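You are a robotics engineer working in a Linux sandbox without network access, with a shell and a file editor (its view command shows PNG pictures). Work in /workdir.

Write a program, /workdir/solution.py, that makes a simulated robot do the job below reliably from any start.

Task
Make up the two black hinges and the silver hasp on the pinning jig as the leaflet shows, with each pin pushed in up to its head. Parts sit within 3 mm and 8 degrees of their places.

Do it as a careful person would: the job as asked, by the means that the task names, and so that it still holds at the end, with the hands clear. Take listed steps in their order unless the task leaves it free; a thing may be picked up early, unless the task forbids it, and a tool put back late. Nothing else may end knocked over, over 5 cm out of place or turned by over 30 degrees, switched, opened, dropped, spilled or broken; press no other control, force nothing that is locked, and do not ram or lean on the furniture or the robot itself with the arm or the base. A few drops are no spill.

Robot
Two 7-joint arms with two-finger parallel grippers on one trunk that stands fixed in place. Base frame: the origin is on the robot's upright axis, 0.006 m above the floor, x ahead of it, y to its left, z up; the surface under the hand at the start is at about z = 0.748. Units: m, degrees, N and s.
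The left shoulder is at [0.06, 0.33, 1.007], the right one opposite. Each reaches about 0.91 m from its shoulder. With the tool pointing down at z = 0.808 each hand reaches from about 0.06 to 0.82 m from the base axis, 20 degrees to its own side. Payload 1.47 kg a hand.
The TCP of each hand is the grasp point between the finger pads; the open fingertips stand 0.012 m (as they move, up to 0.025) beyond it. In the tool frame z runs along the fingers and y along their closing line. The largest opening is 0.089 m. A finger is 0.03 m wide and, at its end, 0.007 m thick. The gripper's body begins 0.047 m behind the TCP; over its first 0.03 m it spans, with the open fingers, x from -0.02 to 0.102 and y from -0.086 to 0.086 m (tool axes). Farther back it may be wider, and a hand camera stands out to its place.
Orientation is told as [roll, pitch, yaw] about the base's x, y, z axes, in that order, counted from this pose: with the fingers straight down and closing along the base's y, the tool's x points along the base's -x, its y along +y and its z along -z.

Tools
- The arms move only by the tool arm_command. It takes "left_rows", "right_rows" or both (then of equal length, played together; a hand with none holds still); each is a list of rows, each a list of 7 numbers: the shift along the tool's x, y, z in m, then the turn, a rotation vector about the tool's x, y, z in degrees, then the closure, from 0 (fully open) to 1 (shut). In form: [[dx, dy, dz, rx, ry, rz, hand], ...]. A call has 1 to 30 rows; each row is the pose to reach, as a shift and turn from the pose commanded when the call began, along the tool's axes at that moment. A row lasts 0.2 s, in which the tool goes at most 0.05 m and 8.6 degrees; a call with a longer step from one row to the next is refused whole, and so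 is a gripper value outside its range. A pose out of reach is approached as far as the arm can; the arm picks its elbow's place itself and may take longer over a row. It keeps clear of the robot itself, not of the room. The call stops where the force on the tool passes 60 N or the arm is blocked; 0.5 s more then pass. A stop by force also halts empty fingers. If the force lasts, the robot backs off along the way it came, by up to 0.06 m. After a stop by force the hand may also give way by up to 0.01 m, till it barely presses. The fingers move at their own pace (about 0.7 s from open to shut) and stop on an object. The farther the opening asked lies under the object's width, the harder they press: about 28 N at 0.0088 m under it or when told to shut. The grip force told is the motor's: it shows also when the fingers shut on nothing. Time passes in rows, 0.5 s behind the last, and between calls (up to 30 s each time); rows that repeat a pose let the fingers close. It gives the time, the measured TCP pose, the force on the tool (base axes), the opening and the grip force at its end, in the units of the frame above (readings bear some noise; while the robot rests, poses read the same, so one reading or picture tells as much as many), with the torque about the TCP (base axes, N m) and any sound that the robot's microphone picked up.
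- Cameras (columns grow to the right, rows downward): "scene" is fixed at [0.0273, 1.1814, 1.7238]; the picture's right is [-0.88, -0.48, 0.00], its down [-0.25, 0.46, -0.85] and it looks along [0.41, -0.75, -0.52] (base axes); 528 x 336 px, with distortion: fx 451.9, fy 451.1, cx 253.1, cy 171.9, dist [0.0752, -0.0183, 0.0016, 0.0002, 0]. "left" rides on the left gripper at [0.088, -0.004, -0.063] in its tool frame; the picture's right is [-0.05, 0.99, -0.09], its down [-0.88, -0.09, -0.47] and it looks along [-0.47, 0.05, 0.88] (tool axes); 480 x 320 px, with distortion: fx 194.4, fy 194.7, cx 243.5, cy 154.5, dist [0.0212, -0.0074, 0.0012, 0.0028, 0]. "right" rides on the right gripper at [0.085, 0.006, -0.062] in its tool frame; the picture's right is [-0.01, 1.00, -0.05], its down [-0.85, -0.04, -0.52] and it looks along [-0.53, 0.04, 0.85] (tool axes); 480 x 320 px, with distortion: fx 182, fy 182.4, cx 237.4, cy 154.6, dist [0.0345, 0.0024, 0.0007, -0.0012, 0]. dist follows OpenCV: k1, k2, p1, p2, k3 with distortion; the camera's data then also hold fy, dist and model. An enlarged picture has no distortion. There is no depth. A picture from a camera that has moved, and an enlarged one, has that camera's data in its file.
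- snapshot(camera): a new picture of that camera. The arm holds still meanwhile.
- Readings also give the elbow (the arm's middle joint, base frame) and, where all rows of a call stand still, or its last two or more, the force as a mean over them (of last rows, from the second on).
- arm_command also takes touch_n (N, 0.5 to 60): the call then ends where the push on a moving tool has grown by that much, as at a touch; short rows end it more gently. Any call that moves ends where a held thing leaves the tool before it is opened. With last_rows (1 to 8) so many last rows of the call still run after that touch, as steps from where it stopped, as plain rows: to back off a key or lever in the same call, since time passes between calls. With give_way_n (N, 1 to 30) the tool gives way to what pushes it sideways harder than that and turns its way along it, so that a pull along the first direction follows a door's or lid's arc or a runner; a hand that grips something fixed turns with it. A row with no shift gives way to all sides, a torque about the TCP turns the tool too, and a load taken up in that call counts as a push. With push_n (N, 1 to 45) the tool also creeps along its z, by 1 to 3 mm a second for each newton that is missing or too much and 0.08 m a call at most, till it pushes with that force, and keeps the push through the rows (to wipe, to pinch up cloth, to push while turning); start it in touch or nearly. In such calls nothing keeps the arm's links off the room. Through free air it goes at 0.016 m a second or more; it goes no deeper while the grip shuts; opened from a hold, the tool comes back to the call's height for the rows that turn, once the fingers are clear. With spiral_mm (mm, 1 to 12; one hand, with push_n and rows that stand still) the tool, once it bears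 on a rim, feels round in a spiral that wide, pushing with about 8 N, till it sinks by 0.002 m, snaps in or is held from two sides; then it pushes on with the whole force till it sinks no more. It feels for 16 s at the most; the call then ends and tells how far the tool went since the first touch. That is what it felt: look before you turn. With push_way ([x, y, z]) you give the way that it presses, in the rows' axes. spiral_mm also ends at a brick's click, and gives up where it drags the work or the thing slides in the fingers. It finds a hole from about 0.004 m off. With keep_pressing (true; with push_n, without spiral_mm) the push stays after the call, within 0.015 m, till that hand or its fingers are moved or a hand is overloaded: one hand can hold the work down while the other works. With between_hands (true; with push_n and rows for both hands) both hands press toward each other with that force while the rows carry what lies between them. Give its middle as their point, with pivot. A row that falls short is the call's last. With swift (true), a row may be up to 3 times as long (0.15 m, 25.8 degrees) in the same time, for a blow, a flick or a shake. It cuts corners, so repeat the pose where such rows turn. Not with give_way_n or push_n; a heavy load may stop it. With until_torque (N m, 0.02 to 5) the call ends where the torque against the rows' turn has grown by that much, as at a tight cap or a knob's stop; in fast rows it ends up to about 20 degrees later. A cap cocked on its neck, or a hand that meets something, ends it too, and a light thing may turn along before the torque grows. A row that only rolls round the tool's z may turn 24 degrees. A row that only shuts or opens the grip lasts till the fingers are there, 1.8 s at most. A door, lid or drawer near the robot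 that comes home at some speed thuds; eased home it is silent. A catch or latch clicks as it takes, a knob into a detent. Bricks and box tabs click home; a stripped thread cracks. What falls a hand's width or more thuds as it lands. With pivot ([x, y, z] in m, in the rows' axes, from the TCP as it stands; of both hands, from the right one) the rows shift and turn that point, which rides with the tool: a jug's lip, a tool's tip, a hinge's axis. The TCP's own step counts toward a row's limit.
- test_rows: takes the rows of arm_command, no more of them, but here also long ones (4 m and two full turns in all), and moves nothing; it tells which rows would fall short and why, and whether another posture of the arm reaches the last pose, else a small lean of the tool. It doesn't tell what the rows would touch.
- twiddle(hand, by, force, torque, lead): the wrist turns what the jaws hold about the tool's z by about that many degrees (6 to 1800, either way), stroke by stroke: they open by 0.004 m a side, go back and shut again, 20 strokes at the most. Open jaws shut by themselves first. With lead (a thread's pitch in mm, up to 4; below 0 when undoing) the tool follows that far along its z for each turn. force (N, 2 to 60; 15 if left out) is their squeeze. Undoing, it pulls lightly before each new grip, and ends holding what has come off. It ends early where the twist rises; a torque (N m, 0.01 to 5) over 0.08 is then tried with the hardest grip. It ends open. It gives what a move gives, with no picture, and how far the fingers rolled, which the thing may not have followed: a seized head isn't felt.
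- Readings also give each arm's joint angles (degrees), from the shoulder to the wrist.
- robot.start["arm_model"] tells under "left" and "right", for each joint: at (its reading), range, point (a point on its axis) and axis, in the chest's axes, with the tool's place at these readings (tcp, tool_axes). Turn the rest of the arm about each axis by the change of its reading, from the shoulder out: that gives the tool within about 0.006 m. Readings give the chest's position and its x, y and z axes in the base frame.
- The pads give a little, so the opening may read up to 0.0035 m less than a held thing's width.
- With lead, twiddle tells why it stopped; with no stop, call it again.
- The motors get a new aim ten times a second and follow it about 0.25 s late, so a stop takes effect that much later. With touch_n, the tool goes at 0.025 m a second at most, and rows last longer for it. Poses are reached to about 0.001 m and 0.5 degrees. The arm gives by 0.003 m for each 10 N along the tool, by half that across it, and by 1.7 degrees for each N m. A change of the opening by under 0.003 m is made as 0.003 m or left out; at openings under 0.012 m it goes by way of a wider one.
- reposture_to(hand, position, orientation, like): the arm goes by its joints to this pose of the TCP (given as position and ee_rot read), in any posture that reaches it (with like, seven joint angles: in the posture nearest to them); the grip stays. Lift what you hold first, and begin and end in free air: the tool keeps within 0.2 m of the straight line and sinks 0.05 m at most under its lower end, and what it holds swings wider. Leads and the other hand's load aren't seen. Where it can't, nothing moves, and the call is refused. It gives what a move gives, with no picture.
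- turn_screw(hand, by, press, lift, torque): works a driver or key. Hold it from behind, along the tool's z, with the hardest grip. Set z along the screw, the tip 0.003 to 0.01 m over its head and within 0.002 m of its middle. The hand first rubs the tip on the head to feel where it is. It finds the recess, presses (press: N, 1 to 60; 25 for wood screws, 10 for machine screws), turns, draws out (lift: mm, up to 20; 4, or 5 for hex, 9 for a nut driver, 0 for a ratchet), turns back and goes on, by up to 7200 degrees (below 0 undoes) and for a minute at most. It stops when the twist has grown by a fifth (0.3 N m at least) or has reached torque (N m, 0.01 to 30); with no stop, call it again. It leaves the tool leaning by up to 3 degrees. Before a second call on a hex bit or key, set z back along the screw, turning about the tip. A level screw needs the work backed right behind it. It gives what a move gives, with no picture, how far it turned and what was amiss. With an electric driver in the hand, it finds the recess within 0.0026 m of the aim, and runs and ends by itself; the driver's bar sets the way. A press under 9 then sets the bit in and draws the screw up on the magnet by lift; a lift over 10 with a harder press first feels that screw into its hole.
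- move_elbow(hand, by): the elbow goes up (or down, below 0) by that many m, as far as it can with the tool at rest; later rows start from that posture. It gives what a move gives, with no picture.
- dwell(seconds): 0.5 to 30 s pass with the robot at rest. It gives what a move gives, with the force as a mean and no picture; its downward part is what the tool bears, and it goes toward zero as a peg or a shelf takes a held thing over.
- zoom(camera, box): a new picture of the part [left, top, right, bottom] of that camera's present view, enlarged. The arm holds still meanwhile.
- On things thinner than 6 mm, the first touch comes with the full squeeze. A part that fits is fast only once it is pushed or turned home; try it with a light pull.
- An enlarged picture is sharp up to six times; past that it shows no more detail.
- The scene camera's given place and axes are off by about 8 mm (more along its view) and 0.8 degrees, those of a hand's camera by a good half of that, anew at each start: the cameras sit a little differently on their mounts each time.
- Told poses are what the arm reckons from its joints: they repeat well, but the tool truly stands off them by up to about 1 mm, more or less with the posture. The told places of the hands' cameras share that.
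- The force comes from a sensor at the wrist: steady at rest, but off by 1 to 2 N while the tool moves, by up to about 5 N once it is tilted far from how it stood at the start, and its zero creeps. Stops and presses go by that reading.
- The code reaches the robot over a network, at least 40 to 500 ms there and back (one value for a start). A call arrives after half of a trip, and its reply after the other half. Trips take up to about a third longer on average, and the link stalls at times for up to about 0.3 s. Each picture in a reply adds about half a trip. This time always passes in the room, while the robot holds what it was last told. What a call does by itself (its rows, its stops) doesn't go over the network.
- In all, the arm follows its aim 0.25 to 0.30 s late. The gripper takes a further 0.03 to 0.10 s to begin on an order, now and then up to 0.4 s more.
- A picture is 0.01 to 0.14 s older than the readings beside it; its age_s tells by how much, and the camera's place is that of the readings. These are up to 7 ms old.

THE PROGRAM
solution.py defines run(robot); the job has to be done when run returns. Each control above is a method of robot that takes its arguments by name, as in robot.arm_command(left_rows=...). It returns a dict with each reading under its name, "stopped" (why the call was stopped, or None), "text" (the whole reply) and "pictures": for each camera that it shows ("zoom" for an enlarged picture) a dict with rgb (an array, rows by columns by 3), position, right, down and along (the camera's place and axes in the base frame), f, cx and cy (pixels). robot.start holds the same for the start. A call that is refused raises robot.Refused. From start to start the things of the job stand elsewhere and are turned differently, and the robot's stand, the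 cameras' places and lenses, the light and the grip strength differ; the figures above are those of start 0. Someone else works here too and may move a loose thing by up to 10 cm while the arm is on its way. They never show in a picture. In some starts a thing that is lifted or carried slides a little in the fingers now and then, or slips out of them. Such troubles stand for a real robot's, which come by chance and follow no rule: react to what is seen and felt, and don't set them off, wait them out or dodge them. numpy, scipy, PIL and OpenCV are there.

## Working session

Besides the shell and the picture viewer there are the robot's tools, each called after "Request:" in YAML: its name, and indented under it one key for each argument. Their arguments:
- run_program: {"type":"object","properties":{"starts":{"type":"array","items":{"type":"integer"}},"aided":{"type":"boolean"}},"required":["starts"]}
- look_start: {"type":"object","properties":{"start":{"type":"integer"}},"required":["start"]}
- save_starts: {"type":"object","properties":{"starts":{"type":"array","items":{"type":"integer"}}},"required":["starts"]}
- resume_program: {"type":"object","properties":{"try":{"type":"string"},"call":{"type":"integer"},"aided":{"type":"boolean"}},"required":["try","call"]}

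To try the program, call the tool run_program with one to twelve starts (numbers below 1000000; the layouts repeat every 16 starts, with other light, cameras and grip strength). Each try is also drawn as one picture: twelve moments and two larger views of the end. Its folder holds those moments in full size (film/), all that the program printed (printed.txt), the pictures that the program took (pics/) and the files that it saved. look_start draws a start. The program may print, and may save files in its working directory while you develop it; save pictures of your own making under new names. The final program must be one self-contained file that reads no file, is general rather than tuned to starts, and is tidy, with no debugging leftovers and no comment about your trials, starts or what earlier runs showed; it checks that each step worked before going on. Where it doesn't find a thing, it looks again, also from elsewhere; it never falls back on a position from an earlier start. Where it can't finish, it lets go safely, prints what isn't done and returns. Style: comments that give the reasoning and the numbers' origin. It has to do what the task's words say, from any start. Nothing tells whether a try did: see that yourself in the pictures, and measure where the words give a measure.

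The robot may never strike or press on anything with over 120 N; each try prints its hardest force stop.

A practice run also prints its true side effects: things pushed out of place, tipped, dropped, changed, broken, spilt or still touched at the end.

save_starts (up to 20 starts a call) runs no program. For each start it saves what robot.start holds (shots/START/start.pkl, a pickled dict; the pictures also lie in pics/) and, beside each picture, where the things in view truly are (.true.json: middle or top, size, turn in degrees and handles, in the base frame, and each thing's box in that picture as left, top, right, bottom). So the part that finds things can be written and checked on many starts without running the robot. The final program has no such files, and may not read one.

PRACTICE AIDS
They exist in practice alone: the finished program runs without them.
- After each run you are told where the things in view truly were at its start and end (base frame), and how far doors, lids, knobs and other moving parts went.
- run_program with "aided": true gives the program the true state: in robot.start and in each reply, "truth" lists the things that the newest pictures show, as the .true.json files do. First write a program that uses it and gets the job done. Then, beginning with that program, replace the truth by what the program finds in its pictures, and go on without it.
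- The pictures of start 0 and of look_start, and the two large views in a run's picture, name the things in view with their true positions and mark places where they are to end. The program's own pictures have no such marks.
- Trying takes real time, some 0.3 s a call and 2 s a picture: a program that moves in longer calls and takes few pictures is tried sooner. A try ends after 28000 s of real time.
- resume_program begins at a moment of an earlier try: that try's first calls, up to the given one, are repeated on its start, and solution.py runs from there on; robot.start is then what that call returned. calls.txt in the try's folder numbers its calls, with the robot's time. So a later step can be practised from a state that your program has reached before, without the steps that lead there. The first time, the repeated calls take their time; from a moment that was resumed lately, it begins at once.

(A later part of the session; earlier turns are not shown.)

```bash
cd /workdir; cat src/p5_arm.py; cat src/dbg.py
```

```text
# ---------------------------------------------------------------------------------------------
# The arms.
# ---------------------------------------------------------------------------------------------

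# From the arm's model: the wrist lies 247 mm behind the TCP and 76 mm beside the tool's axis,
# and can be 649 mm from the shoulder at the most.
WRIST_BACK, WRIST_ASIDE, ARM_LENGTH = 247.0, 76.0, 649.0
ROW_MM, ROW_DEGREES, MOST_ROWS = 40.0, 8.0, 30   # a little under the limits of arm_command
TOUCH = 2.5                                      # N; the reading is off by up to 2 N in motion


class Trouble(Exception):
    """A step didn't work; it may be tried again."""


def hand_pose(heading, lean, place=(0.0, 0.0, 0.0)):
    """The tool with its camera towards the heading and its fingers leaning that way."""
    return shift(place) @ turn(heading * Z) @ turn(180 * X) @ turn(lean * Y)


def lean_and_heading(pose):
    lean = swing(-Z, pose[:3, 2])
    return lean, bearing((turn(-lean) @ pose)[:3, 0])


def angles_of(pose):
    """Roll, pitch and yaw as the robot tells them."""
    return Rotation.from_matrix((pose @ turn(180 * Y))[:3, :3]).as_euler("xyz", degrees=True)


class Arm:
    def __init__(self, robot, name):
        self.robot, self.name, self.side = robot, name, 1 if name == "left" else -1
        start = robot.start
        self.shoulder = 1000 * np.add(start["chest position"], start["arm_model"][name]["point"][0])
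        self.read(start)
        self.aim, self.asked = self.pose, self.opening   # what the arm and fingers were last told
        self.load = None                                 # the body held, in the tool's frame
        self.lens = start["pictures"][name]
        camera = shift(1000 * np.asarray(self.lens["position"]))
        axes = np.column_stack([self.lens[key] for key in ("right", "down", "along")])
        camera[:3, :3] = Rotation.from_matrix(axes).as_matrix()
        self.mount = inverse(self.pose) @ camera

    def read(self, reply):
        def reading(what):
            return np.asarray(reply[f"{self.name}_{what}"], float)

        rotvec = Rotation.from_euler("xyz", reading("ee_rot"), degrees=True).as_rotvec(degrees=True)
        self.pose = shift(1000 * reading("position")) @ turn(rotvec) @ turn(180 * Y)
        self.force, self.joints = reading("force"), reading("joint angles")
        self.opening, self.elbow = 1000 * float(reading("width")), 1000 * reading("elbow")
        self.stopped = reply["stopped"]

    @property
    def place(self):
        return self.pose[:3, 3]

    def slack(self, pose):
        """How easily the pose is reached: the least of the arm's spare length, its distance from
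        being folded up, and twice the last joint's spare degrees. Below 0 it isn't."""
        axis = pose[:3, 2]
        out = pose[:3, 3] - WRIST_BACK * axis - self.shoulder
        aside = unit(out - (out @ axis) * axis)
        stretch = norm(out - WRIST_ASIDE * aside)
        roll = norm(swing(aside, pose[:3, 0]))
        return min(ARM_LENGTH - 8 - stretch, stretch - 170, 2 * (165 - roll))

    def play(self, poses, opening=None, **options):
        """Goes through the poses, one to a row. Tells why it was stopped, if it was."""
        if opening is not None:
            self.asked = opening
        closure = float(np.clip(1 - self.asked / FULL_OPENING, 0, 1))
        for first in range(0, len(poses), MOST_ROWS):
            steps = [inverse(self.aim) @ pose for pose in poses[first:first + MOST_ROWS]]
            rows = [[*(step[:3, 3] / 1000).tolist(), *turn_between(np.eye(4), step).tolist(),
                     closure] for step in steps]
            self.read(self.robot.arm_command(**{f"{self.name}_rows": rows}, **options))
            self.aim = poses[first + len(steps) - 1]
            give = 4.0 + 0.8 * norm(self.force)   # more than the arm bends under this force
            if self.stopped or norm(self.place - self.aim[:3, 3]) > give:
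                self.aim = self.pose
            if self.stopped:
                break
        return self.stopped

    def path(self, goals, pace=ROW_MM):
        """Straight ways through the goals. The heading goes round on the side that the last
        joint allows: the camera never points back at the shoulder."""
        poses, start = [], self.aim
        lean, heading = lean_and_heading(start)
        free = bearing(self.place - self.shoulder) + self.side * self.joints[6]
        heading = free + wrap(heading - free)
        for goal in goals:
            new_lean, new_heading = lean_and_heading(goal)
            swivel = wrap(new_heading - heading)
            if abs(swivel) > 20:
                outward = bearing(goal[:3, 3] - self.shoulder)
                swivel = outward + wrap(new_heading - outward) - heading
            way = goal[:3, 3] - start[:3, 3]
            degrees = abs(swivel) + norm(new_lean - lean)
            count = max(1, int(np.ceil(max(norm(way) / pace, degrees / ROW_DEGREES))))
            for part in np.arange(1, count + 1) / count:
                poses.append(shift(start[:3, 3] + part * way)
                             @ turn(lean + part * (new_lean - lean))
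                             @ hand_pose(heading + part * swivel, 0.0))
            start, lean, heading = goal, new_lean, heading + swivel
        return poses

    def go(self, *goals, opening=None, pace=ROW_MM):
        """Moves through free air."""
        stopped = self.play(self.path(goals, pace) + [goals[-1]], opening)
        if stopped:
            raise Trouble(f"the {self.name} arm was stopped: {stopped}")
        if norm(self.place - goals[-1][:3, 3]) > 8 or norm(turn_between(self.pose, goals[-1])) > 4:
            raise Trouble(f"the {self.name} arm fell short")

    def set_opening(self, opening):
        self.play([self.aim] * 2, opening)

    def settle(self, goal):
        """Goes to a pose as exactly as the arm can, which is to about half a millimetre. After a
        stop, the pose that the rows count from isn't known that well: a larger miss lies there."""
        for _ in range(4):
            self.go(goal, pace=10.0)
            miss, twist = self.place - goal[:3, 3], turn_between(goal, self.pose)
            if norm(miss) < 0.65 and norm(twist) < 0.35:
                break
            self.aim = shift(0.6 * miss) @ turn(0.6 * twist, goal[:3, 3]) @ goal

    def feel(self, way, force=TOUCH, pace=1.0):
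        """Moves by the way, a pace to a row, until something pushes back. Tells if it did."""
        count = max(2, int(np.ceil(norm(way) / pace)))
        poses = [shift(way * (i + 1) / count) @ self.aim for i in range(count)]
        return bool(self.play(poses, touch_n=float(force)))

    def press(self, start, way, distance, limit):
        """Pushes from the start along a level way, by the distance or till the force reaches the
        limit, and lets the push go. Tells how far it went. The outstretched arm bends downwards
        by about 0.3 mm for each N of such a push, so each step also aims back at the line."""
        rest, opening, step, push = self.force, self.opening, 2.0, 0.0
        gone = (self.place - start[:3, 3]) @ way
        for _ in range(int(distance + limit)):
            on_line = shift(gone * way) @ start
            change = (shift(step * way + 0.8 * (on_line[:3, 3] - self.place))
                      @ turn(0.5 * turn_between(self.pose, on_line), self.aim[:3, 3]))
            stopped = self.play([change @ self.aim] * 2)
            gone, before = (self.place - start[:3, 3]) @ way, push
            push = (rest - self.force) @ way
            log('   push %.1f %.1f N' % (gone, push), self.place - start[:3, 3] - gone * way, self.force - rest + push * way, self.opening)
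            if stopped or push > limit or gone > distance or self.opening < opening - 0.7:
                break
            step = 3.5 if abs(push - before) < 1.0 and gone < distance - 7 else 1.5
        self.play([self.pose] * 2)
        return gone

    def back_off(self, way, pace=8.0):
        self.go(shift(way) @ self.aim, pace=pace)

    def reposture(self, pose):
        """Goes to a pose in free air with the elbow on top: the first joint points the arm at
        the wrist, and the third is untwisted."""
        outward = bearing(pose[:3, 3] - WRIST_BACK * pose[:3, 2] - self.shoulder)
        like = [-self.side * outward, self.joints[1], 0.0, *self.joints[3:]]
        if norm(turn_between(self.pose, pose)) > 10:   # and the wrist too
            roll = self.side * wrap(lean_and_heading(pose)[1] - outward)
            like[1:] = [0.0, 0.0, 115.0, 0.0, 50.0, roll]
        self.read(self.robot.reposture_to(hand=self.name, position=(pose[:3, 3] / 1000).tolist(),
                                          orientation=angles_of(pose).tolist(),
                                          like=[float(angle) for angle in like]))
        self.aim = self.pose

    def viewpoint(self, point, heading, lean, distance):
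        """The pose from which the camera has the point a little above its picture's middle,
        where the fingers don't hide it."""
        pose = hand_pose(heading, lean)
        return shift(point - apply(pose @ self.mount, distance * unit(np.array([0, -0.2, 1])))) @ pose

    def photograph(self, points):
        """An enlarged picture that just holds the points."""
        seen = apply(inverse(self.pose @ self.mount), points)
        pixels = self.lens["f"] * seen[:, :2] / np.maximum(seen[:, 2:], 10.0)
        whole = np.array(self.lens["rgb"].shape[1::-1], float)
        pixels = np.clip(pixels + [self.lens["cx"], self.lens["cy"]], 0, whole)
        half = whole / 2 * np.clip((np.ptp(pixels, axis=0) / whole).max(), 1 / 6, 1)
        middle = np.clip((pixels.min(0) + pixels.max(0)) / 2, half, whole - half)
        box = [int(round(v)) for v in (*(middle - half), *(middle + half))]
        data = self.robot.zoom(camera=self.name, box=box)["pictures"]["zoom"]
        return Picture(data, self.pose, self.mount, self.opening)


def around(points, margin):
    """The points, moved out by the margin to all four sides."""
    sides = margin * np.array([X, -X, Y, -Y])
    return (np.reshape(points, (-1, 1, 3)) + sides).reshape(-1, 3)


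# ---- development hooks (not part of the final program) ----
import pickle, sys, time, traceback
np.set_printoptions(suppress=True, linewidth=200, precision=2)
_LOG = open('log.txt', 'w'); _SHOTS = []; _STATE = dict(calls=0, truth=None, data=None, t=0)
def log(*a):
    print(f"[{_STATE['calls']} {_STATE['t']:.0f}s]", *a, file=_LOG); _LOG.flush()
class _Spy:
    def __init__(s, robot): s._r = robot; s.start = robot.start; s.Refused = robot.Refused
    def __getattr__(s, name):
        f = getattr(s._r, name)
        def call(**kw):
            r = f(**kw); _STATE['calls'] += 1; _STATE['t'] = r.get('t', _STATE['t']); _STATE['reply'] = r
            if name in ('zoom', 'snapshot'): _STATE['truth'] = r.get('truth'); _STATE['data'] = list(r['pictures'].values())[0]
            elif 'chest axes' in r['text']:
                extra = [l for l in r['text'].split('chest axes')[1].split('\n')[1:] if l and 'changed by as much' not in l and 'so far' not in l]
                if extra: log('   TEXT', ' | '.join(extra)[:300])
            _watch(r)
            return r
        return call
_photo = Arm.photograph
def _photograph(self, points, tag=None):
    pic = _photo(self, points); pic.index = len(_SHOTS)
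    _SHOTS.append(dict(_STATE['data'], tag=tag or sys._getframe(1).f_code.co_name, hand=self.name, tool=self.pose, mount=self.mount, opening=self.opening, q=self.joints, truth=_STATE['truth'], call=_STATE['calls'], fits=[]))
    return pic
Arm.photograph = _photograph
def dump(): pickle.dump(_SHOTS, open('shots.pkl', 'wb'))
_NAMES = {OUTER: 'outer hinge leaf', INNER: 'inner hinge leaf', HASP: 'outer hasp leaf', STRAP: 'slotted hasp strap', STAPLE: 'trunk staple', PIN: 'long hinge pin'}
def _b(b):
    s = '%s %s yaw %.1f tilt %.1f sup %.2f' % (b.shape.name, b.middle.round(1), bearing(b.pose[:3, 0]), norm(swing(Z, b.pose[:3, 2])), b.support)
    T = [t for t in _STATE['truth'] or [] if t['name'] == _NAMES.get(b.shape)]
    if T:
        t = min(T, key=lambda t: norm(1000 * np.array(t['centre']) - b.middle))
        if norm(1000 * np.array(t['centre']) - b.middle) < 30: s += ' | err %s yaw %s tilt %s' % ((b.middle - 1000 * np.array(t['centre'])).round(1), t.get('yaw'), t.get('tilt'))
    return s
_fit = fit
def fit(body, pictures, others=(), **kw):
    b = _fit(body, pictures, others, **kw)
    for p in pictures:
        if hasattr(p, 'index') and _SHOTS[p.index]['tag'] != 'survey':
            _SHOTS[p.index]['fits'].append((b.shape.name + (str(len(b.shape.pieces)) if b.shape.name == 'jig' else ''), b.pose, b.size, b.support, [(o.shape.name, o.pose, o.size) for o in others], p.camera))
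    return b

def _watch(r):
    job = _STATE.get('job')
    if not job or job.jig is None or 'left_elbow' not in r: return
    for arm in job.arms:
        u = job.outward(arm, 1000 * np.array(r[arm.name + '_elbow'])) - max(job.span[arm], job.outward(arm, arm.shoulder))
        if u > max(15, _STATE.get(arm.name, 0) + 3): _STATE[arm.name] = u; log('   ELBOW', arm.name, '%.0f' % u, r[arm.name + '_joint angles'])
        if arm.load and r.get('truth'):
            a = Arm.__new__(Arm); a.name = arm.name; a.read(r); b = arm.load.moved(a.pose)
            T = [t for t in r['truth'] if t['name'] == _NAMES[b.shape]]
            if not T: continue
            t = min(T, key=lambda t: norm(1000 * np.array(t['centre']) - b.middle)); p = apply(inverse(a.pose), 1000 * np.array(t['centre']))
            last = _STATE.get('inhand'); _STATE['inhand'] = p
            if last is not None and norm(p - last) > 2.2: log('   SLID', b.shape.name, (a.pose[:3, :3] @ (p - last)) @ b.pose[:3, :3], 'tilt', t['tilt'], 'dyaw %.0f' % wrap(t['yaw'] - bearing(b.pose[:3, 0])), 'h %.0f' % (b.middle[2] - job.table), 'open', round(a.opening, 1))
    if not any(arm.load for arm in job.arms): _STATE['inhand'] = None
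```

```bash
cd /workdir; sed -n 1,330p src/p6_job.py
```

```text
# ---------------------------------------------------------------------------------------------
# The job.
# ---------------------------------------------------------------------------------------------

# The leaflet's steps, each with the place of the part's origin on the jig.
STEPS = [(STAPLE, (PITCH + SLOT_X, 0.0, -POCKET_DEPTH))]
for _x, _leaves in ((-PITCH, (OUTER, INNER)), (0.0, (OUTER, INNER)), (PITCH, (HASP, STRAP))):
    STEPS += [(leaf, (_x, 0.0, 0.0)) for leaf in _leaves] + [(PIN, (_x, -LEAF_HALF, KNUCKLE))]

# The jig lies too far out for an upright hand, so the fingers lean the way the pins go in and
# close along the jig. Given are the width held and where the pads' lowest corners go. A leaf is
# pinched by a knuckle, between its plate and the knuckle's axis; the staple by its loop; a pin
# by its head, so far back that the pads stay clear of the knuckle.
GRIPS = {OUTER: (2 * KNUCKLE, (0.0, -20.0, 3.3)), HASP: (2 * KNUCKLE, (0.0, -20.0, 3.3)),
         INNER: (2 * KNUCKLE, (0.0, -1.5, 3.3)), STRAP: (2 * KNUCKLE, (0.0, -1.5, 3.3)),
         STAPLE: (2 * LOOP_HALF, (0.0, -2.0, 6.5)), PIN: (2 * HEAD_RADIUS, (0.0, -11.0, -3.0))}
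LEANS = (25.0, 30.0, 35.0, 40.0)   # with less, the camera nears the leaflet behind the jig
CLEARANCE = 5.0                    # between each open finger and the part
# A pin on the table lies on the rim of its head and on its shank's end.
PIN_LYING = turn(-np.degrees((HEAD_RADIUS - 2.45) / 47.4) * X)


def grip_on(body, lean, reverse=False):
    """The tool's pose in the frame of the body that it holds."""
    width, corner = GRIPS[body.shape]
    lowest = np.array([-PAD_HALF, 0.0, fingertip_reach(width * body.size)])
    grip = hand_pose(90.0, lean, body.size * np.array(corner)) @ shift(-lowest)
    centre = -0.45 * HEAD_LENGTH * body.size * Y * (body.shape is PIN)
    return turn(180 * Z, centre) @ grip if reverse else grip


def ways_round(body):
    """The staple is the same both ways round."""
    halves = (0, 180) if body.shape is STAPLE else (0,)
    return [Body(body.shape, body.pose @ turn(half * Z), body.size, body.support)
            for half in halves]


class Job:
    def __init__(self, robot):
        self.robot, self.arms = robot, [Arm(robot, "left"), Arm(robot, "right")]
        self.high = np.mean([arm.place[2] for arm in self.arms])
        self.jig, self.loose, self.done = None, [], []
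        self.spots, self.span, self.last = [], dict.fromkeys(self.arms, 0.0), None

    @property
    def size(self):
        return self.jig.size

    @property
    def table(self):
        return self.jig.pose[2, 3] - JIG_HEIGHT * self.size

    @property
    def ahead(self):
        """The way the pins go in, which is also the way the table's sides run."""
        return self.jig.pose[:3, 1]

    def other(self, arm):
        return self.arms[arm is self.arms[0]]

    def on_jig(self, shape, place):
        return Body(shape, self.jig.pose @ shift(self.size * np.array(place)), self.size, 1.0)

    def needed(self, shape):
        return sum(s is shape for s, _ in STEPS[len(self.done):])

    # --- Getting about ---

    def outward(self, arm, points):
        return arm.side * np.asarray(points) @ np.cross(Z, self.ahead)

    def ease(self, arm, pose, rise=80.0):
        """How well the arm can work at this pose and up to rise above it; below 0 it can't.

        A wall may stand beside the work, so wrist and elbow stay within the span of the parts
        and the shoulders; the elbow goes out by about three quarters of the wrist's lean. Hand
        and wrist also stay 160 mm, two of their widths, short of where the other hand rests.
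        """
        place = pose[:3, 3]
        hand, wrist, shoulder = self.outward(
            arm, [place, place - WRIST_BACK * pose[:3, 2], arm.shoulder])
        elbow = shoulder + 0.3 * (hand - shoulder) + 0.75 * (wrist - hand)
        room = min(max(self.span[arm], shoulder) + 25 - max(wrist, elbow),
                   min(hand, wrist) - self.outward(arm, self.other(arm).shoulder) - 160)
        slack = min(arm.slack(shift(height * Z) @ pose) for height in (0.0, rise))
        lean = lean_and_heading(pose)[0]
        awkward = abs(lean @ unit((place - arm.shoulder) * [1, 1, 0])) + abs(norm(lean) - 27.0)
        return min(slack, room) if min(slack, room) < 0 else min(slack, 40.0) / (1 + awkward / 20)

    def glide(self, arm, goal, opening=None):
        """A long move in free air. The arm picks its elbow's place itself and lets it wander, so
        the way is gone in stretches, and the elbow is put back on top if it leaves the span."""
        pace = 25.0 if arm.load else ROW_MM
        limit = max(self.span[arm], self.outward(arm, arm.shoulder))
        for _ in range(12):
            room = limit - self.outward(arm, arm.elbow)
            if room < -8 and abs(arm.joints[2]) > 10:
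                log('   TUCK', arm.name, arm.joints, room)
                arm.reposture(arm.aim)
                log('     ->', arm.joints, limit - self.outward(arm, arm.elbow))
            poses, rows = arm.path([goal], pace), int(max(3, (room + 25) / 6))   # 6 mm to a row
            if len(poses) <= rows:
                break
            arm.go(poses[rows - 1], opening=opening, pace=pace)
        arm.go(goal, opening=opening, pace=pace)

    def travel(self, arm, goal, opening=None):
        """Goes up, across and down, high enough to carry a part over the staple on the jig."""
        self.park(self.other(arm))
        if norm((goal - arm.aim)[:2, 3]) > 15 or norm(turn_between(arm.aim, goal)) > 15:
            cruise = self.table + (JIG_HEIGHT + LOOP_TOP) * self.size + 45
            if arm.aim[2, 3] < cruise:
                arm.back_off((cruise - arm.aim[2, 3]) * Z, 25.0)
            self.glide(arm, shift(max(cruise - goal[2, 3], 0) * Z) @ goal, opening)
        if norm(goal - arm.aim) > 0.01 or opening not in (None, arm.asked):
            arm.go(goal, opening=opening, pace=15.0)
        log('   at', arm.name, arm.place, arm.joints, arm.elbow)

    def park(self, arm):
        """Takes the hand out of the other's way, to a pose with the elbow on top."""
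        place = (arm.shoulder + 520 * self.ahead) * [1, 1, 0] + (self.table + 250) * Z
        if norm(arm.place - place) > 20:
            rise = place[2] - 70 - arm.place[2]
            if rise > 0:   # an outstretched arm can only rise if it comes in as well
                inward = unit((arm.shoulder - arm.place) * [1, 1, 0])
                arm.back_off(rise * (Z + 0.5 * inward * (arm.slack(arm.pose) < 60)), ROW_MM)
            arm.reposture(hand_pose(bearing(self.ahead), 20.0, place))

    # --- Looking ---

    def calibrate(self, arm):
        for x, y in ((560, 230), (500, 200), (620, 170)):
            arm.go(hand_pose(0.0, 20.0, (x, y * arm.side, self.high - 60)))
            pictures = []
            for opening in (FULL_OPENING, 55.0, 20.0):
                arm.set_opening(opening)
                tip, half = fingertip_reach(opening), opening / 2 + 16
                box = Block([-24, 26], [-half, half], [tip - 28, tip + 10])
                pictures.append(arm.photograph(apply(arm.pose, box.hull)))
            mount = true_mount(pictures, arm.mount)
            if mount is not None:
                arm.mount = mount
                return
        raise Trouble(f"the {arm.name} camera doesn't show its fingers")

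    def survey(self, aside=(0.0, 0.0)):
        """Overlapping pictures of the table. Each is the part of the camera's view that lies
        beyond the fingers; the outer ones look farther out than the hand goes."""
        pictures = []
        for arm in self.arms:
            for x, y, inner, top in ((665, 100, 80, 75), (650, 275, 45, 75),
                                     (500, 100, 80, 62), (500, 295, 45, 62)):
                place = (x + aside[0], (y + aside[1]) * arm.side, self.high)
                arm.go(hand_pose(0.0, 20.0, place), opening=14.0)
                box = np.array([[inner, -top, 100], [inner - 160, 105 - top, 100]])
                pictures.append(arm.photograph(apply(arm.pose @ arm.mount, box * [arm.side, 1, 1])))
        return pictures

    def see_jig(self, picture, others=(), reach=3.0, tilt=0.4):
        """The jig with all that has been put on it, as this picture has it."""
        pieces = [Shifted(piece, place, shape.colour == "black")
                  for shape, place in self.done for piece in shape.pieces[:1 if shape is PIN else 9]]
        jig = Body(Shape("jig", "wood", JIG.pieces + pieces), self.jig.pose, self.size)
        jig = search_level(jig, picture, reach, 0.0, others=others)
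        jig = fit(jig, [picture], others, height=2.0, tilt=tilt, yaw=0.3, reach=7.0)
        log('   jig', self.jig.local(jig.pose[:3, 3]), turn_between(self.jig.pose, jig.pose), 'sup %.2f' % jig.support)
        if jig.support < 0.35:
            raise Trouble("the picture doesn't show the jig as it should be")
        return jig

    def register(self, picture, others=(), reach=3.0):
        """Moves the picture's camera so that it sees the jig in its known place. What is measured
        in it afterwards is measured against the jig, free of the arm's and the camera's errors."""
        change = self.jig.pose @ inverse(self.see_jig(picture, others, reach).pose)
        picture.locate(change @ picture.tool, inverse(picture.tool) @ picture.camera)
        return picture

    def measure_jig(self):
        """Both hands touch the jig's top and look at it from there. The touch tells how far the
        camera is from the top, and so the picture tells the kit's size."""
        seen = []
        for arm in self.arms:
            lowest = np.array([-PAD_HALF, 0.0, fingertip_reach(14.0)])
            spots = [self.jig.pose @ hand_pose(90.0, lean, self.size * np.array([x, -17.0, 0.0]))
                     @ shift(-lowest) for x in (-PITCH, 0.0, PITCH) for lean in LEANS]
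            spot = max(spots, key=lambda pose: self.ease(arm, pose))
            if self.ease(arm, spot) < 0:
                continue
            self.travel(arm, shift(14 * Z) @ spot, opening=14.0)
            if not arm.feel(-26 * Z):
                raise Trouble("the jig's top isn't where the pictures put it")
            top = min(apply(arm.pose, lowest + side * 14 * Y)[2] for side in (-1, 1))
            arm.back_off(10 * Z)
            picture = arm.photograph(around(apply(spot, lowest) + 22 * self.ahead, 48))
            jig = self.see_jig(picture, reach=6.0, tilt=0.0)
            scale = (picture.eye[2] - top) / (picture.eye[2] - jig.pose[2, 3])
            seen.append(Body(JIG, shift((scale - 1) * (jig.pose[:3, 3] - picture.eye)) @ jig.pose,
                             scale * jig.size))
            log('size', seen[-1].size, seen[-1].pose[:3, 3], bearing(jig.pose[:3, 0]))
        if not seen:
            raise Trouble("the jig is out of reach")
        heading = bearing(sum(jig.pose[:3, 0] for jig in seen))
        self.jig = Body(JIG, shift(np.mean([jig.pose[:3, 3] for jig in seen], axis=0))
                        @ turn(heading * Z), np.mean([jig.size for jig in seen]))

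    def note(self, found):
        """Takes the sightings in place of older ones of the same things."""
        placed = [self.on_jig(*step) for step in self.done]
        found = [body for body in found
                 if not any(norm(body.middle - other.middle) < 12 for other in placed)]
        self.loose = found + [body for body in self.loose
                              if not any(body.overlaps(other) for other in found)]
        self.loose.sort(key=lambda body: -body.support)
        for b in found: log('  part', _b(b))
        sure = np.vstack([body.corners for body in [self.jig, *self.loose]
                          if body is self.jig or body.support > 0.75])
        for arm in self.arms:
            self.span[arm] = max(self.span[arm], self.outward(arm, sure).max())

    def prepare(self):
        for arm in self.arms:
            arm.reposture(hand_pose(0.0, 20.0, (600.0, 230.0 * arm.side, self.high)))
        for arm in self.arms:
            self.calibrate(arm)
        pictures = self.survey()
        self.jig = find_jig(pictures, table_height(pictures))
        log('jig', self.jig.pose[:3, 3], self.jig.size, self.jig.support)
        self.measure_jig()
        self.note(find_parts(pictures, list(GRIPS), self.size, self.table))
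        self.spots = [spot for spot in bare_spots(pictures, self.table, 65.0)
                      if not any(body.covers(spot, 85.0) for body in self.loose
                                 if body.shape is not STAPLE)]

    def look_around(self, point, shape, loose=False):
        """Looks for parts of this shape from straight above the point."""
        views = [(arm, arm.viewpoint(point, bearing(point - arm.shoulder), lean, 260.0))
                 for arm in self.arms for lean in (10.0, 20.0, 30.0, 40.0)]
        arm, pose = max(views, key=lambda view: self.ease(*view, rise=0.0))
        self.travel(arm, pose, opening=14.0)
        picture = arm.photograph(around(point, 125.0))
        self.note(find_parts([picture], [shape], self.size, self.table, loose))

    def look_at(self, arm, body, reach, yaw):
        picture = arm.photograph(around(body.corners, reach + 6))
        body = fit(search_level(body, picture, reach, yaw, reach / 2), [picture])
        body = refit(body, [picture])
        log('  look', _b(body))
        if body.support < 0.6:
            raise Trouble(f"the {body.shape.name} isn't where it was")
        return body

    # --- Planning ---

    def best_grip(self, body, goal):
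        """(ease, arm, the body as it is taken, grip) for carrying it straight to its place."""
        options = [(arm, turned, grip_on(body, lean))
                   for arm in self.arms for lean in LEANS for turned in ways_round(body)]
        return max(((min(self.ease(arm, b.pose @ grip) for b in (turned, goal)), arm, turned, grip)
                    for arm, turned, grip in options), key=lambda option: option[0])

    def best_spot(self, arm, grip, goal):
        """(ease, the part lying there) for putting it down where a hand can take it on from."""
        shape, best = goal.shape, (-np.inf, None)
        lying = shift(self.size * HEAD_RADIUS * Z) @ PIN_LYING if shape is PIN else np.eye(4)
        lying = shift(-self.size * shape.middle * [1, 1, 0]) @ lying
        spots = [spot for spot in self.spots
                 if not any(body.covers(spot, 65.0) for body in self.loose)]
        bodies = [Body(shape, shift(spot) @ turn(yaw * Z) @ lying, self.size, 1.0)
                  for spot in spots[::1 + len(spots) // 20] for yaw in range(0, 360, 15)]
        for ease, body in sorted(((self.ease(arm, body.pose @ grip), body) for body in bodies),
                                 key=lambda option: -option[0]):
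            if ease > max(best[0], 0.0) or best[1] is None:
                best = max(best, (min(ease, self.best_grip(body, goal)[0]), body),
                           key=lambda option: option[0])
        return best

    # --- Handling ---

    def pick(self, arm, body, grip):
        width = GRIPS[body.shape][0] * self.size
        self.travel(arm, shift(55 * Z) @ body.pose @ grip, opening=width + 2 * CLEARANCE)
        self.loose = [other for other in self.loose if norm(other.middle - body.middle) > 1]
        self.last = body.middle
        body = self.look_at(arm, body, 12.0, 8.0)
        hover = (body.shape.hull[:, 2].max() - GRIPS[body.shape][1][2]) * self.size + 4
        arm.go(shift(hover * Z) @ body.pose @ grip)
        body = self.look_at(arm, body, 2.0, 0.0)
        arm.settle(shift(hover * Z) @ body.pose @ grip)
        if arm.feel(-hover * Z, pace=2.0):
            log('   TOUCHED', arm.force)
        log('   grip miss', arm.place - (body.pose @ grip)[:3, 3], arm.force)
        arm.set_opening(0.0)
        log('   gripped', arm.opening, width, arm.force, _STATE['reply'][arm.name + '_grip_force'])
        if not width - 2.0 < arm.opening < width + 1.5:
            raise Trouble(f"the fingers missed the {body.shape.name}")
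        arm.load = body.moved(inverse(arm.pose))
        arm.back_off(20 * Z)

    def let_go(self, arm):
        arm.set_opening(GRIPS[arm.load.shape][0] * self.size + 2 * CLEARANCE)
        arm.load = None
        arm.back_off(30 * Z)

    def put_down(self, arm, body):
        self.travel(arm, shift(20 * Z) @ body.pose @ inverse(arm.load.pose))
        if not arm.feel(-14 * Z, pace=3.0):
            arm.feel(-12 * Z)
        lying = arm.load.moved(arm.pose)
        log('   put down', lying.middle - body.middle, arm.force)
        self.let_go(arm)
        self.loose.insert(0, body.moved(shift(lying.middle - body.middle)))
        return self.loose[0]

    def stage(self, body, goal):
        """Where no grip serves from the part's rest to the jig, it goes by way of the table."""
        options = [(arm, grip_on(body, lean, reverse)) for arm in self.arms
                   for lean in (10.0, 25.0, 40.0) for reverse in (False, True)]
        best = (0.0, None)
        for ease, arm, grip in sorted(((self.ease(arm, body.pose @ grip), arm, grip)
                                       for arm, grip in options), key=lambda option: -option[0]):
            if ease > best[0]:
                onward, lying = self.best_spot(arm, grip, goal)
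                best = max(best, (min(ease, onward), arm, grip, lying), key=lambda plan: plan[0])
        if best[1] is None:
            raise Trouble(f"the {body.shape.name} is out of reach")
        _, arm, grip, lying = best
        log('  STAGE', best[0], arm.name, lean_and_heading(body.pose @ grip), lying.middle, bearing(lying.pose[:3, 0]))
        self.pick(arm, body, grip)
        return self.put_down(arm, lying)
```

```bash
cd /workdir; sed -n 331,800p src/p6_job.py
```

```text
    def see_load(self, arm, goal, watcher=None):
        """Where the held part is against the jig; the watcher adds a picture from the side."""
        body = arm.load.moved(arm.pose)
        region = np.vstack([body.corners, goal.corners])
        picture = self.register(arm.photograph(around(region, 16)), [body])
        pictures, body = [picture], arm.load.moved(picture.tool)
        if watcher:
            side = watcher.photograph(around(region, 22))
            pictures.append(self.register(side, [body, picture.fingers], reach=8.0))
            seen = fit(fit(body, pictures, tilt=8.0, reach=12.0), pictures, tilt=8.0)
        else:
            seen = refit(body, pictures)
        log('  held', _b(seen), 'slid', body.local(seen.middle) - body.shape.middle, turn_between(body.pose, seen.pose) @ body.pose[:3, :3], arm.opening)
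        if seen.support < 0.5:
            raise Trouble(f"the {body.shape.name} has shifted in the fingers")
        arm.load = seen.moved(inverse(picture.tool))
        return seen

    def line_up(self, arm, target, goal, watcher=None):
        """Brings the held part to the target. Tells where it is then, in the tool's frame."""
        for _ in range(4):
            held = self.see_load(arm, goal, watcher).moved(inverse(arm.pose))
            if held.shape is PIN:   # its roll means nothing
                across = swing(held.pose[:3, 0], unit(np.cross(held.pose[:3, 1], -Z)))
                held = held.moved(turn(across, held.pose[:3, 3]))
            miss = np.linalg.norm(held.moved(arm.pose).corners - target.corners, axis=1).max()
            arm.settle(target.pose @ inverse(held.pose))
            if miss < 3.0:
                break
        return held

    def seat(self, arm, goal):
        """Lowers a leaf over its pegs, or the staple into its pocket. The arm isn't as exact as
        the pocket and the strap's slot are tight, so where the part stops short it is moved round
        in a small circle under a light push."""
        shape = goal.shape
        rim = {STRAP: LOOP_TOP - POCKET_DEPTH, STAPLE: POCKET_DEPTH}.get(shape, PEG_HEIGHT)
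        above = goal.moved(shift((rim * self.size + 4) * Z))
        self.travel(arm, shift(6 * Z) @ above.pose @ inverse(arm.load.pose))
        held = self.line_up(arm, above, goal)

        def height():
            return held.moved(arm.pose).pose[2, 3] - goal.pose[2, 3]

        for radius in (0.8, 1.3, 1.8, 2.4):
            touched = arm.feel(-(height() + 3.0) * Z, pace=1.2)
            log('   seat', touched, goal.local(held.moved(arm.pose).pose[:3, 3]), arm.force)
            if height() < 1.2:
                break
            arm.play([shift(apply(turn(angle * Z), radius * X) - 0.7 * Z) @ arm.aim
                      for angle in range(0, 400, 30)] + [arm.aim])
        if height() > 5.0:
            raise Trouble(f"the {shape.name} doesn't go down into its place")
        self.let_go(arm)
        self.last = goal.middle
        arm.back_off(-35 * self.ahead, ROW_MM)
        picture = self.register(arm.photograph(around(goal.corners, 18)), [goal])
        body = refit(goal, [picture], [self.on_jig(*step) for step in self.done])
        log('  placed', _b(body), goal.local(body.pose[:3, 3]), turn_between(goal.pose, body.pose))
        if body.support < 0.5 or np.linalg.norm(body.corners - goal.corners, axis=1).max() > 2.5:
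            self.loose.insert(0, body)
            raise Trouble(f"the {shape.name} doesn't sit in its place")

    def pin_gap(self, arm, goal):
        """How far the pin's head stands off the knuckle."""
        ways = -np.outer(np.arange(-2.0, PIN_LENGTH * self.size, 0.5), self.ahead)
        picture = arm.photograph(around(np.vstack([goal.corners, goal.corners + ways[-1]]), 6))
        self.register(picture, [goal])
        hinge = [self.on_jig(*step) for step in self.done[-2:]]
        pin = best_of(goal, picture, combined([np.eye(4)], ways), 0.5, hinge)
        pin = fit(pin, [picture], hinge, height=0.0, yaw=0.0)
        gap = (goal.middle - pin.middle) @ self.ahead
        log('  gap %.2f' % gap, _b(pin))
        return gap

    def insert(self, arm, goal):
        """Pushes a pin through the knuckles. The hand's own camera looks down on it and can't
        tell its height well, so the other hand looks on from the side."""
        length = PIN_LENGTH * self.size
        ready = goal.moved(shift(-(length + 5) * self.ahead))
        self.travel(arm, shift(8 * Z - 3 * self.ahead) @ ready.pose @ inverse(arm.load.pose))
        watcher = self.other(arm)
        aside = watcher.side * np.cross(Z, self.ahead)
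        views = [turn(-roll * watcher.side * -self.ahead, goal.pose[:3, 3] + far * aside + 130 * Z)
                 @ hand_pose(bearing(self.ahead), 20.0,
                             goal.pose[:3, 3] + far * aside + 130 * Z - 70 * self.ahead)
                 for far in (240.0, 280.0, 330.0) for roll in (-15.0, -25.0)]
        view = max(views, key=lambda pose: self.ease(watcher, pose, 0.0))
        log('  watch', self.ease(watcher, view, 0.0), view[:3, 3], view[:3, 2])
        watcher.go(view)
        held = self.line_up(arm, ready, goal, watcher)
        # The pads begin to slip on the head at about 24 N.
        depth = arm.press(ready.pose @ inverse(held.pose), self.ahead, length + 7, 19.0) - 5
        if depth < 7.0 * self.size:
            arm.back_off(-(depth + 8) * self.ahead)
            raise Trouble("the pin doesn't go into the knuckle")
        self.let_go(arm)
        self.last = goal.middle
        arm.back_off(-(depth - length + 45) * self.ahead, ROW_MM)
        for limit in (30.0, 42.0, 50.0, None):
            gap = self.pin_gap(arm, goal)
            if gap < 1.0:
                return
            if limit:
                self.push_home(arm, goal, gap, limit)
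        raise Trouble("the pin doesn't go in up to its head")

    def push_home(self, arm, goal, gap, limit):
        """Pushes on the end of a pin's head with the back of a shut finger, which can't slip."""
        end = goal.at([0, -HEAD_LENGTH, -0.7]) - (gap + 5) * self.ahead
        poses = [shift(end) @ turn(lean * goal.pose[:3, 0])
                 @ hand_pose(bearing(self.ahead) + 90 * side, 0.0)
                 @ shift([0, -side * FINGER_THICKNESS, -fingertip_reach(0.0)])
                 for lean in LEANS for side in (-1, 1)]
        start = max(poses, key=lambda pose: self.ease(arm, shift((gap + 25) * self.ahead) @ pose))
        view = arm.aim
        self.travel(arm, shift(15 * Z) @ start, opening=0.0)
        if arm.feel(-15 * Z, pace=2.5):
            raise Trouble("something lies behind the pin's head")
        arm.settle(start)
        arm.press(start, self.ahead, gap + 8, limit)
        arm.back_off(-5 * self.ahead)
        self.travel(arm, view, opening=20.0)

    def attempt(self, goal):
        shape = goal.shape
        if self.last is not None:
            self.look_around(self.last, shape, loose=True)
            near = self.last
        else:
            candidates = [body for body in self.loose if body.shape is shape][:self.needed(shape)]
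            near = max(candidates, key=lambda body: self.best_grip(body, goal)[0]).middle
            self.look_around(near, shape)
        body = min([b for b in self.loose if b.shape is shape], key=lambda b: norm(b.middle - near) - 300 * b.support)
        if self.best_grip(body, goal)[0] < 2:
            body = self.stage(body, goal)
        ease, arm, body, grip = self.best_grip(body, goal)
        log('  carry', ease, arm.name, lean_and_heading(body.pose @ grip))
        self.pick(arm, body, grip)
        (self.insert if shape is PIN else self.seat)(arm, goal)

    def recover(self, goal):
        for arm in self.arms:
            if arm.load and arm.opening > 4.0:
                arm.back_off(15 * Z)
                self.put_down(arm, self.best_spot(arm, inverse(arm.load.pose), goal)[1])
                self.last = self.loose[0].middle
            elif arm.load:
                self.last = arm.load.moved(arm.pose).middle * [1, 1, 0] + (self.table + 15) * Z
                arm.load = None
            elif arm.asked == 0.0:
                arm.set_opening(arm.opening + 2 * CLEARANCE)
                arm.back_off(30 * Z)

    def step(self, shape, place):
        goal, self.last = self.on_jig(shape, place), None
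        log('STEP', len(self.done), shape.name)
        for _ in range(4):
            try:
                self.recover(goal)
                self.attempt(goal)
                self.done.append((shape, place))
                return
            except (Trouble, self.robot.Refused) as trouble:
                log('TROUBLE', trouble)
        raise Trouble("gave up")


def run(robot):
    robot = _Spy(robot)
    job = _STATE['job'] = Job(robot)
    try:
        job.prepare()
        for shape, place in STEPS:
            job.step(shape, place)
        for arm in job.arms:
            job.park(arm)
        log('DONE')
    except Exception:
        log(traceback.format_exc())
    dump()
```

```bash
cd /workdir; ls runs | tail -20; cat w/sum.sh; cat w/v.py; cat w/lib.py; ls runs/015_start31; tail -40 runs/015_start31/log.txt | cut -c1-220
```

```text
008_start31
009_start31
010_start22
011_start22
012_start16
012_start19
012_start26
012_start31
013_start31
014_start16
014_start17
014_start18
014_start19
014_start20
014_start21
014_start23
014_start24
014_start26
014_start31
015_start31
#!/bin/bash
# sum.sh RUNNO : short digest of each try's log
for d in /workdir/runs/$1_start*; do echo "== $(basename $d) steps $(grep -c STEP $d/log.txt) stages $(grep -c STAGE $d/log.txt) tucks $(grep -c TUCK $d/log.txt) gaps $(grep -o 'gap [-0-9.]*' $d/log.txt | cut -c5- | tr '\n' ' ') $(grep DONE $d/log.txt)"
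grep -E "${2:-TROUBLE|SLID|TOUCHED|Error|ELBOW right}" $d/log.txt | sed -E 's/; the commanded pose.*//; s/  +/ /g; s/the (left|right) arm was stopped: //' | cut -c1-150 | head -${3:-12}; done
from lib import *
import re
# v.py run regex|indices cols scale
r=sys.argv[1]; r=r if '/' in r else sorted(glob.glob(f'/workdir/runs/*_start{r}'))[-1]
S=load(r); SH={s.name:s for s in [*NAMES.values(),JIG]}; ims=[]
_p=list(JIG.pieces); SH['jig%d'%len(_p)]=JIG
exec(re.search(r'STEPS = .*?\n\n',open('/workdir/src/p6_job.py').read(),re.S)[0])
for sh,pl in STEPS:
    _p=_p+[Shifted(q,pl,sh.colour=='black') for q in sh.pieces[:1 if sh is PIN else 9]]; SH['jig%d'%len(_p)]=Shape('jig','wood',_p)
if sys.argv[2]=='list': print(' '.join(f"{i}:{s['tag']}@{s['call']}" for i,s in enumerate(S))); sys.exit()
k=float(sys.argv[4])
m=re.fullmatch(r'c(\d+)-(\d+)',sys.argv[2])
for i,s in enumerate(S):
    if (int(m[1])<=s['call']<=int(m[2])) if m else (re.fullmatch(sys.argv[2],s['tag']) or re.fullmatch(sys.argv[2],str(i))):
        p=pic_of(s); im=cv2.resize((255*(p.rgb/255)**0.75).astype(np.uint8),None,fx=k,fy=k,interpolation=cv2.INTER_CUBIC); txt=f"{i} {s['tag']} c{s['call']} {s['hand'][0]}"
        for j,(name,pose,size,sup,oth,cam) in enumerate({f[0]:f for f in s['fits']}.values()):
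            if name not in SH or len(sys.argv)>5: continue
            p.camera=cam; b=Body(SH[name],pose,size); _,px,nr=visible_edges(b,p,[Body(SH[o[0]],o[1],o[2]) for o in oth if o[0] in SH]); txt+=' %.2f'%sup
            if not len(px): continue
            ps=p.pixel_size(b.middle); mm,w=nearest_edges(p,b.shape.colour,px,nr,max(1.5,.5/ps))
            for q,g in zip(px,(np.abs(mm)<max(.9,.25/ps))&(w>0.3)): cv2.circle(im,tuple(np.round(((q+.5)*k-.5)*16).astype(int)),10,[(0,255,255),(255,255,0),(255,0,255)][j%3] if g else (255,0,0),-1,cv2.LINE_AA,4)
        cv2.putText(im,txt,(4,14),0,0.45,(255,255,0)); ims.append(im)
mont(ims,int(sys.argv[3]),os.environ.get('OUT','/workdir/w/a.png'))
import os,pickle,glob,sys,time
os.environ['OMP_NUM_THREADS']='1'; os.environ['OPENBLAS_NUM_THREADS']='1'
for _f in ('p1_geo','p2_shapes','p3_vision','p4_find','p5_arm'):
    if os.path.exists(f'/workdir/src/{_f}.py'): exec(compile(open(f'/workdir/src/{_f}.py').read(),f'/workdir/src/{_f}.py','exec'))
cv2.setNumThreads(1)
np.set_printoptions(suppress=True,linewidth=200,precision=2)
SIZES=[1.098,1.0745,1.029,0.941,0.862,1.046,0.903,1.033,0.996,1.101,0.998,1.051,0.862,0.983,0.948,1.014]
TABLES=[748,823,827,678,733,733,723,743,823,737,844,840,649,721,705,704]
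NAMES={'outer hinge leaf':OUTER,'inner hinge leaf':INNER,'outer hasp leaf':HASP,'slotted hasp strap':STRAP,'trunk staple':STAPLE,'long hinge pin':PIN}
def run_of(n): return sorted(glob.glob(f'/workdir/runs/00[678]_start{n}'))[-1]
def load(r): return pickle.load(open((run_of(r) if isinstance(r,int) else r)+'/shots.pkl','rb'))
def pic_of(s,mount=None): return Picture(s,s['tool'],s['mount'] if mount is None else mount,s['opening'])
def true_body(t,size):
    sh=NAMES[t['name']]; b=Body(sh,turn(t['yaw']*Z),size)
    return b.moved(shift(1000*np.array(t['centre'])-b.middle))
def draw(pic,bodies,scale=2,others=(),text=None,gamma=0.7):
    im=cv2.resize((255*(pic.rgb/255)**gamma).astype(np.uint8),None,fx=scale,fy=scale,interpolation=cv2.INTER_CUBIC)
    for k,b in enumerate(bodies):
        _,px,_=visible_edges(b,pic,others)
        for p in px: cv2.circle(im,tuple(np.round(((p+0.5)*scale-0.5)*16).astype(int)),12,[(255,0,0),(0,255,255),(255,255,0),(255,0,255)][k%4],-1,cv2.LINE_AA,4)
    if text: cv2.putText(im,text,(4,16),0,0.5,(255,255,0))
    return im
def mont(ims,cols,out='/workdir/w/a.png'):
    h=max(i.shape[0] for i in ims); w=max(i.shape[1] for i in ims)
    M=np.zeros((h*((len(ims)+cols-1)//cols),w*cols,3),np.uint8)
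    for k,i in enumerate(ims): M[k//cols*h:k//cols*h+i.shape[0],k%cols*w:k%cols*w+i.shape[1]]=i
    cv2.imwrite(out,M[...,::-1])
def crop(pic,bodies,size=400,margin=1.15,others=(),text=None,gamma=0.8,wide=1.0):
    px=pic.project(bodies[0].corners); c=(px.min(0)+px.max(0))/2; k=size/(np.ptp(px,axis=0)/[wide,1]).max()/margin
    A=np.array([[k,0,size*wide/2-c[0]*k],[0,k,size/2-c[1]*k]])
    im=cv2.warpAffine((255*(pic.rgb/255)**gamma).astype(np.uint8),A,(int(size*wide),size),flags=cv2.INTER_CUBIC)
    for j,b in enumerate(bodies):
        _,px,nr=visible_edges(b,pic,others)
        if not len(px): continue
        m,w=nearest_edges(pic,b.shape.colour,px,nr,1.5)
        for p,g in zip(px,(np.abs(m)<0.9)&(w>0.3)): cv2.circle(im,tuple(np.round((A@[*p,1])*16).astype(int)),14,[(0,255,255),(255,255,0),(255,0,255)][j%3] if g else (255,0,0),-1,cv2.LINE_AA,4)
    if text: cv2.putText(im,text,(4,16),0,0.5,(255,255,0))
    return im
import re
exec(re.search(r'STEPS = .*?\n\n',open('/workdir/src/p6_job.py').read(),re.S)[0])
SH={s.name:s for s in NAMES.values()}
def composite(k): return Shape('jig','wood',JIG.pieces+[Shifted(q,pl,sh.colour=='black') for sh,pl in STEPS[:k] for q in sh.pieces[:1 if sh is PIN else 9]])
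calls.txt
film
film.png
log.txt
pics
printed.txt
shots.pkl
solution.py
[283 418s]    push 8.8 23.9 N [-0.04 -0.52 -1.25] [-0.03 -0.4   1.5 ] 0.0
[284 419s]    push 14.3 21.0 N [-0.05 -0.56 -0.45] [-0.02 -0.26  0.5 ] 0.0
[285 420s]    push 14.9 21.2 N [-0.01 -0.11 -0.45] [-0.07 -0.88  0.5 ] 0.0
[286 421s]    push 17.0 21.5 N [-0.04 -0.43 -0.45] [-0.08 -0.9   0.8 ] 0.0
[287 422s]    push 17.2 21.5 N [-0.03 -0.41 -0.25] [-0.08 -1.   -0.1 ] 0.0
[288 423s]    push 19.6 22.0 N [-0.05 -0.61 -0.15] [-0.16 -1.95 -0.4 ] 0.0
[293 431s]    at left [643.4 208.3 804.9] [  8.9  26.4   0.6 121.9 -26.2   5.6  32.4] [ 234.9  302.  1246. ]
[294 431s]    jig [-0.27 -0.24 -0.14] [ 0.01 -0.12 -0.12] sup 0.66
[294 431s]   gap -0.08 pin [714.9 199.2 742.3] yaw -94.8 tilt 0.0 sup 1.00 | err [-0.1 -0.8  0.3] yaw -94.0 tilt 90
[294 431s] STEP 4 outer hinge leaf
[296 435s]    at left [432.4 -90.2 894.4] [ 15.4  10.7  31.2 131.7 -19.4   9.4  13.7] [ 147.9  277.9 1287.1]
[297 435s]   part outer hinge leaf [ 479.3 -160.8  731.4] yaw 76.4 tilt 0.0 sup 0.98 | err [-0.7 -0.8  0.4] yaw 76.0 tilt 0
[297 435s]   part outer hasp leaf [ 454.1 -249.6  732. ] yaw -26.1 tilt 0.0 sup 0.93 | err [-0.9  0.4  1. ] yaw -26.0 tilt 0
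[297 435s]   carry 17.70949966283538 right (array([ 5.86, 24.3 , -0.  ]), np.float64(166.44649191680722))
[304 449s]    at right [ 501.3 -146.5  813.3] [  -3.8   31.6   24.1  102.7    0.9   69.6 -147.4] [ 255.  -320.9 1231. ]
[305 449s]   look outer hinge leaf [ 481.  -160.2  731.2] yaw 76.5 tilt 0.0 sup 0.94 | err [ 1.  -0.2  0.2] yaw 76.0 tilt 0
[307 451s]   look outer hinge leaf [ 480.8 -160.4  731. ] yaw 76.5 tilt 0.0 sup 0.96 | err [ 0.8 -0.4  0. ] yaw 76.0 tilt 0
[310 455s]    grip miss [-0.02  0.   -0.27] [-0.2  0.2  1. ]
[311 457s]    gripped 11.5 11.516858296808142 [-0.5 -0.1  0.7] 27.7
[317 469s]    at right [693.8  85.  784.7] [ 50.1  61.3 -22.5  64.7   2.8  38.2  45. ] [ 255.1 -128.1 1104.9]
[318 469s]    jig [-0.19 -0.08  0.02] [-0.29  0.07  0.08] sup 0.73
[318 469s]   held outer hinge leaf [712.4 101.7 758.4] yaw -94.8 tilt 0.2 sup 0.98 | err [ 0.4 -0.3  0.4] yaw -95.0 tilt 0 slid [-0.22  0.05  0.09] [-0.  -0.   0.1] 11.5
[322 472s]    jig [-0.14 -0.04 -0.19] [-0.32  0.15  0.05] sup 0.71
[322 472s]   held outer hinge leaf [713.  101.6 753.4] yaw -94.9 tilt 0.2 sup 0.93 | err [-0.   0.6  0.4] yaw -95.0 tilt 0 slid [-0.02 -0.11 -0.07] [ 0.  0. -0.] 11.5
[324 477s]    seat True [-0.07  0.11 -0.36] [-0.4  0.  -0.3]
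[328 481s]    jig [-0.84 -0.44  0.93] [-0.15  0.01  0.11] sup 0.75
[328 481s]   placed outer hinge leaf [713.4 101.5 742.2] yaw -94.9 tilt 0.0 sup 0.92 | err [0.4 0.5 0.2] yaw -95.0 tilt 0 [ 0.03  0.4  -0.04] [-0.    0.   -0.05]
[328 481s] STEP 5 inner hinge leaf
[328 481s] Traceback (most recent call last):
  File "solution.py", line 1534, in run
    job.step(shape, place)
    ~~~~~~~~^^^^^^^^^^^^^^
  File "solution.py", line 1520, in step
    self.attempt(goal)
    ~~~~~~~~~~~~^^^^^^
  File "solution.py", line 1491, in attempt
    near = max(candidates, key=lambda body: self.best_grip(body, goal)[0]).middle
           ~~~^^^^^^^^^^^^^^^^^^^^^^^^^^^^^^^^^^^^^^^^^^^^^^^^^^^^^^^^^^^^
ValueError: max() iterable argument is empty
```

```bash
cd /workdir/w; python v.py 31 'c120-135' 2 1.5 raw; grep -n -B12 -A8 "TROUBLE" ../runs/015_start31/log.txt | cut -c1-200 | head -60
```

```text
58-[114 177s]   placed outer hinge leaf [723.1 217.4 742.2] yaw -94.9 tilt 0.0 sup 0.94 | err [ 0.1 -0.6  0.2] yaw -95.0 tilt 0 [-0.08  0.37 -0.07] [-0.   -0.   -0.07]
59-[114 177s] STEP 2 inner hinge leaf
60-[116 180s]    at left [503.4 212.5 894.2] [ 22.3  -8.7  -8.3 153.4  -3.8   5.    1.7] [  69.2  334.  1304.1]
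61-[117 180s]   part inner hinge leaf [582.3 182.3 729.7] yaw 91.9 tilt 0.0 sup 1.00 | err [ 0.3  0.3 -0.3] yaw 92.0 tilt 0
62-[117 180s]   part inner hinge leaf [579.4 262.  730.2] yaw 92.0 tilt 0.0 sup 0.99 | err [-0.6  0.   0.2] yaw 92.0 tilt 0
63-[117 180s]   carry 3.6120280700239364 left (array([-0.84, 24.99,  0.  ]), np.float64(-178.08569149092986))
64-[119 188s]    at left [580.7 164.  810.7] [  12.3   44.8    3.4   76.8    4.9   82.4 -164.4] [ 296.9  275.1 1178.1]
65-[120 188s]   look inner hinge leaf [581.8 182.4 729.4] yaw 92.0 tilt 0.0 sup 0.97 | err [-0.2  0.4 -0.6] yaw 92.0 tilt 0
66-[122 190s]   look inner hinge leaf [581.9 182.3 729.8] yaw 91.9 tilt 0.0 sup 0.99 | err [-0.1  0.3 -0.2] yaw 92.0 tilt 0
67-[125 194s]    grip miss [-0.73 -0.18  0.29] [ 0.2 -0.2  0. ]
68-[126 196s]    TEXT stopped in row 2 (left hand): the held thing left the tool; the commanded pose is now the measured one
69-[126 196s]    gripped 0.0 11.516858296808142 [-0.2  0.   0.2] 22.6
70:[126 196s] TROUBLE the fingers missed the inner hinge leaf
71-[130 206s]    at left [504.1 213.9 892.3] [ 20.3  -8.3  -5.9 153.3   0.2   5.   -2. ] [  70.8  331.9 1304. ]
72-[131 206s]   part inner hinge leaf [579.4 262.1 730.8] yaw 92.0 tilt 0.0 sup 0.99 | err [-0.6 -0.9  0.8] yaw 92.0 tilt 0
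73-[131 206s]   STAGE 20.870603813761818 left (array([  0.87, -24.98,   0.  ]), np.float64(1.9966413818610358)) [ 364.   -140.    709.96] -105.00000000000001
74-[132 209s]    at left [581.4 244.1 812.1] [ 23.9  16.5 -15.3 136.3 -15.4   3.4  27.3] [ 185.9  289.  1273.9]
75-[133 209s]   look inner hinge leaf [578.7 262.5 728.7] yaw 91.9 tilt 0.0 sup 0.97 | err [-1.3 -0.5 -1.3] yaw 92.0 tilt 0
76-[135 211s]   look inner hinge leaf [579.3 262.3 729.2] yaw 92.0 tilt 0.0 sup 0.97 | err [-0.7 -0.7 -0.8] yaw 92.0 tilt 0
77-[140 218s]    grip miss [ 0.02  0.05 -0.26] [-0.1 -0.2  0. ]
78-[141 219s]    gripped 11.5 11.516858296808142 [ 0.1 -0.3  0.1] 27.5
```

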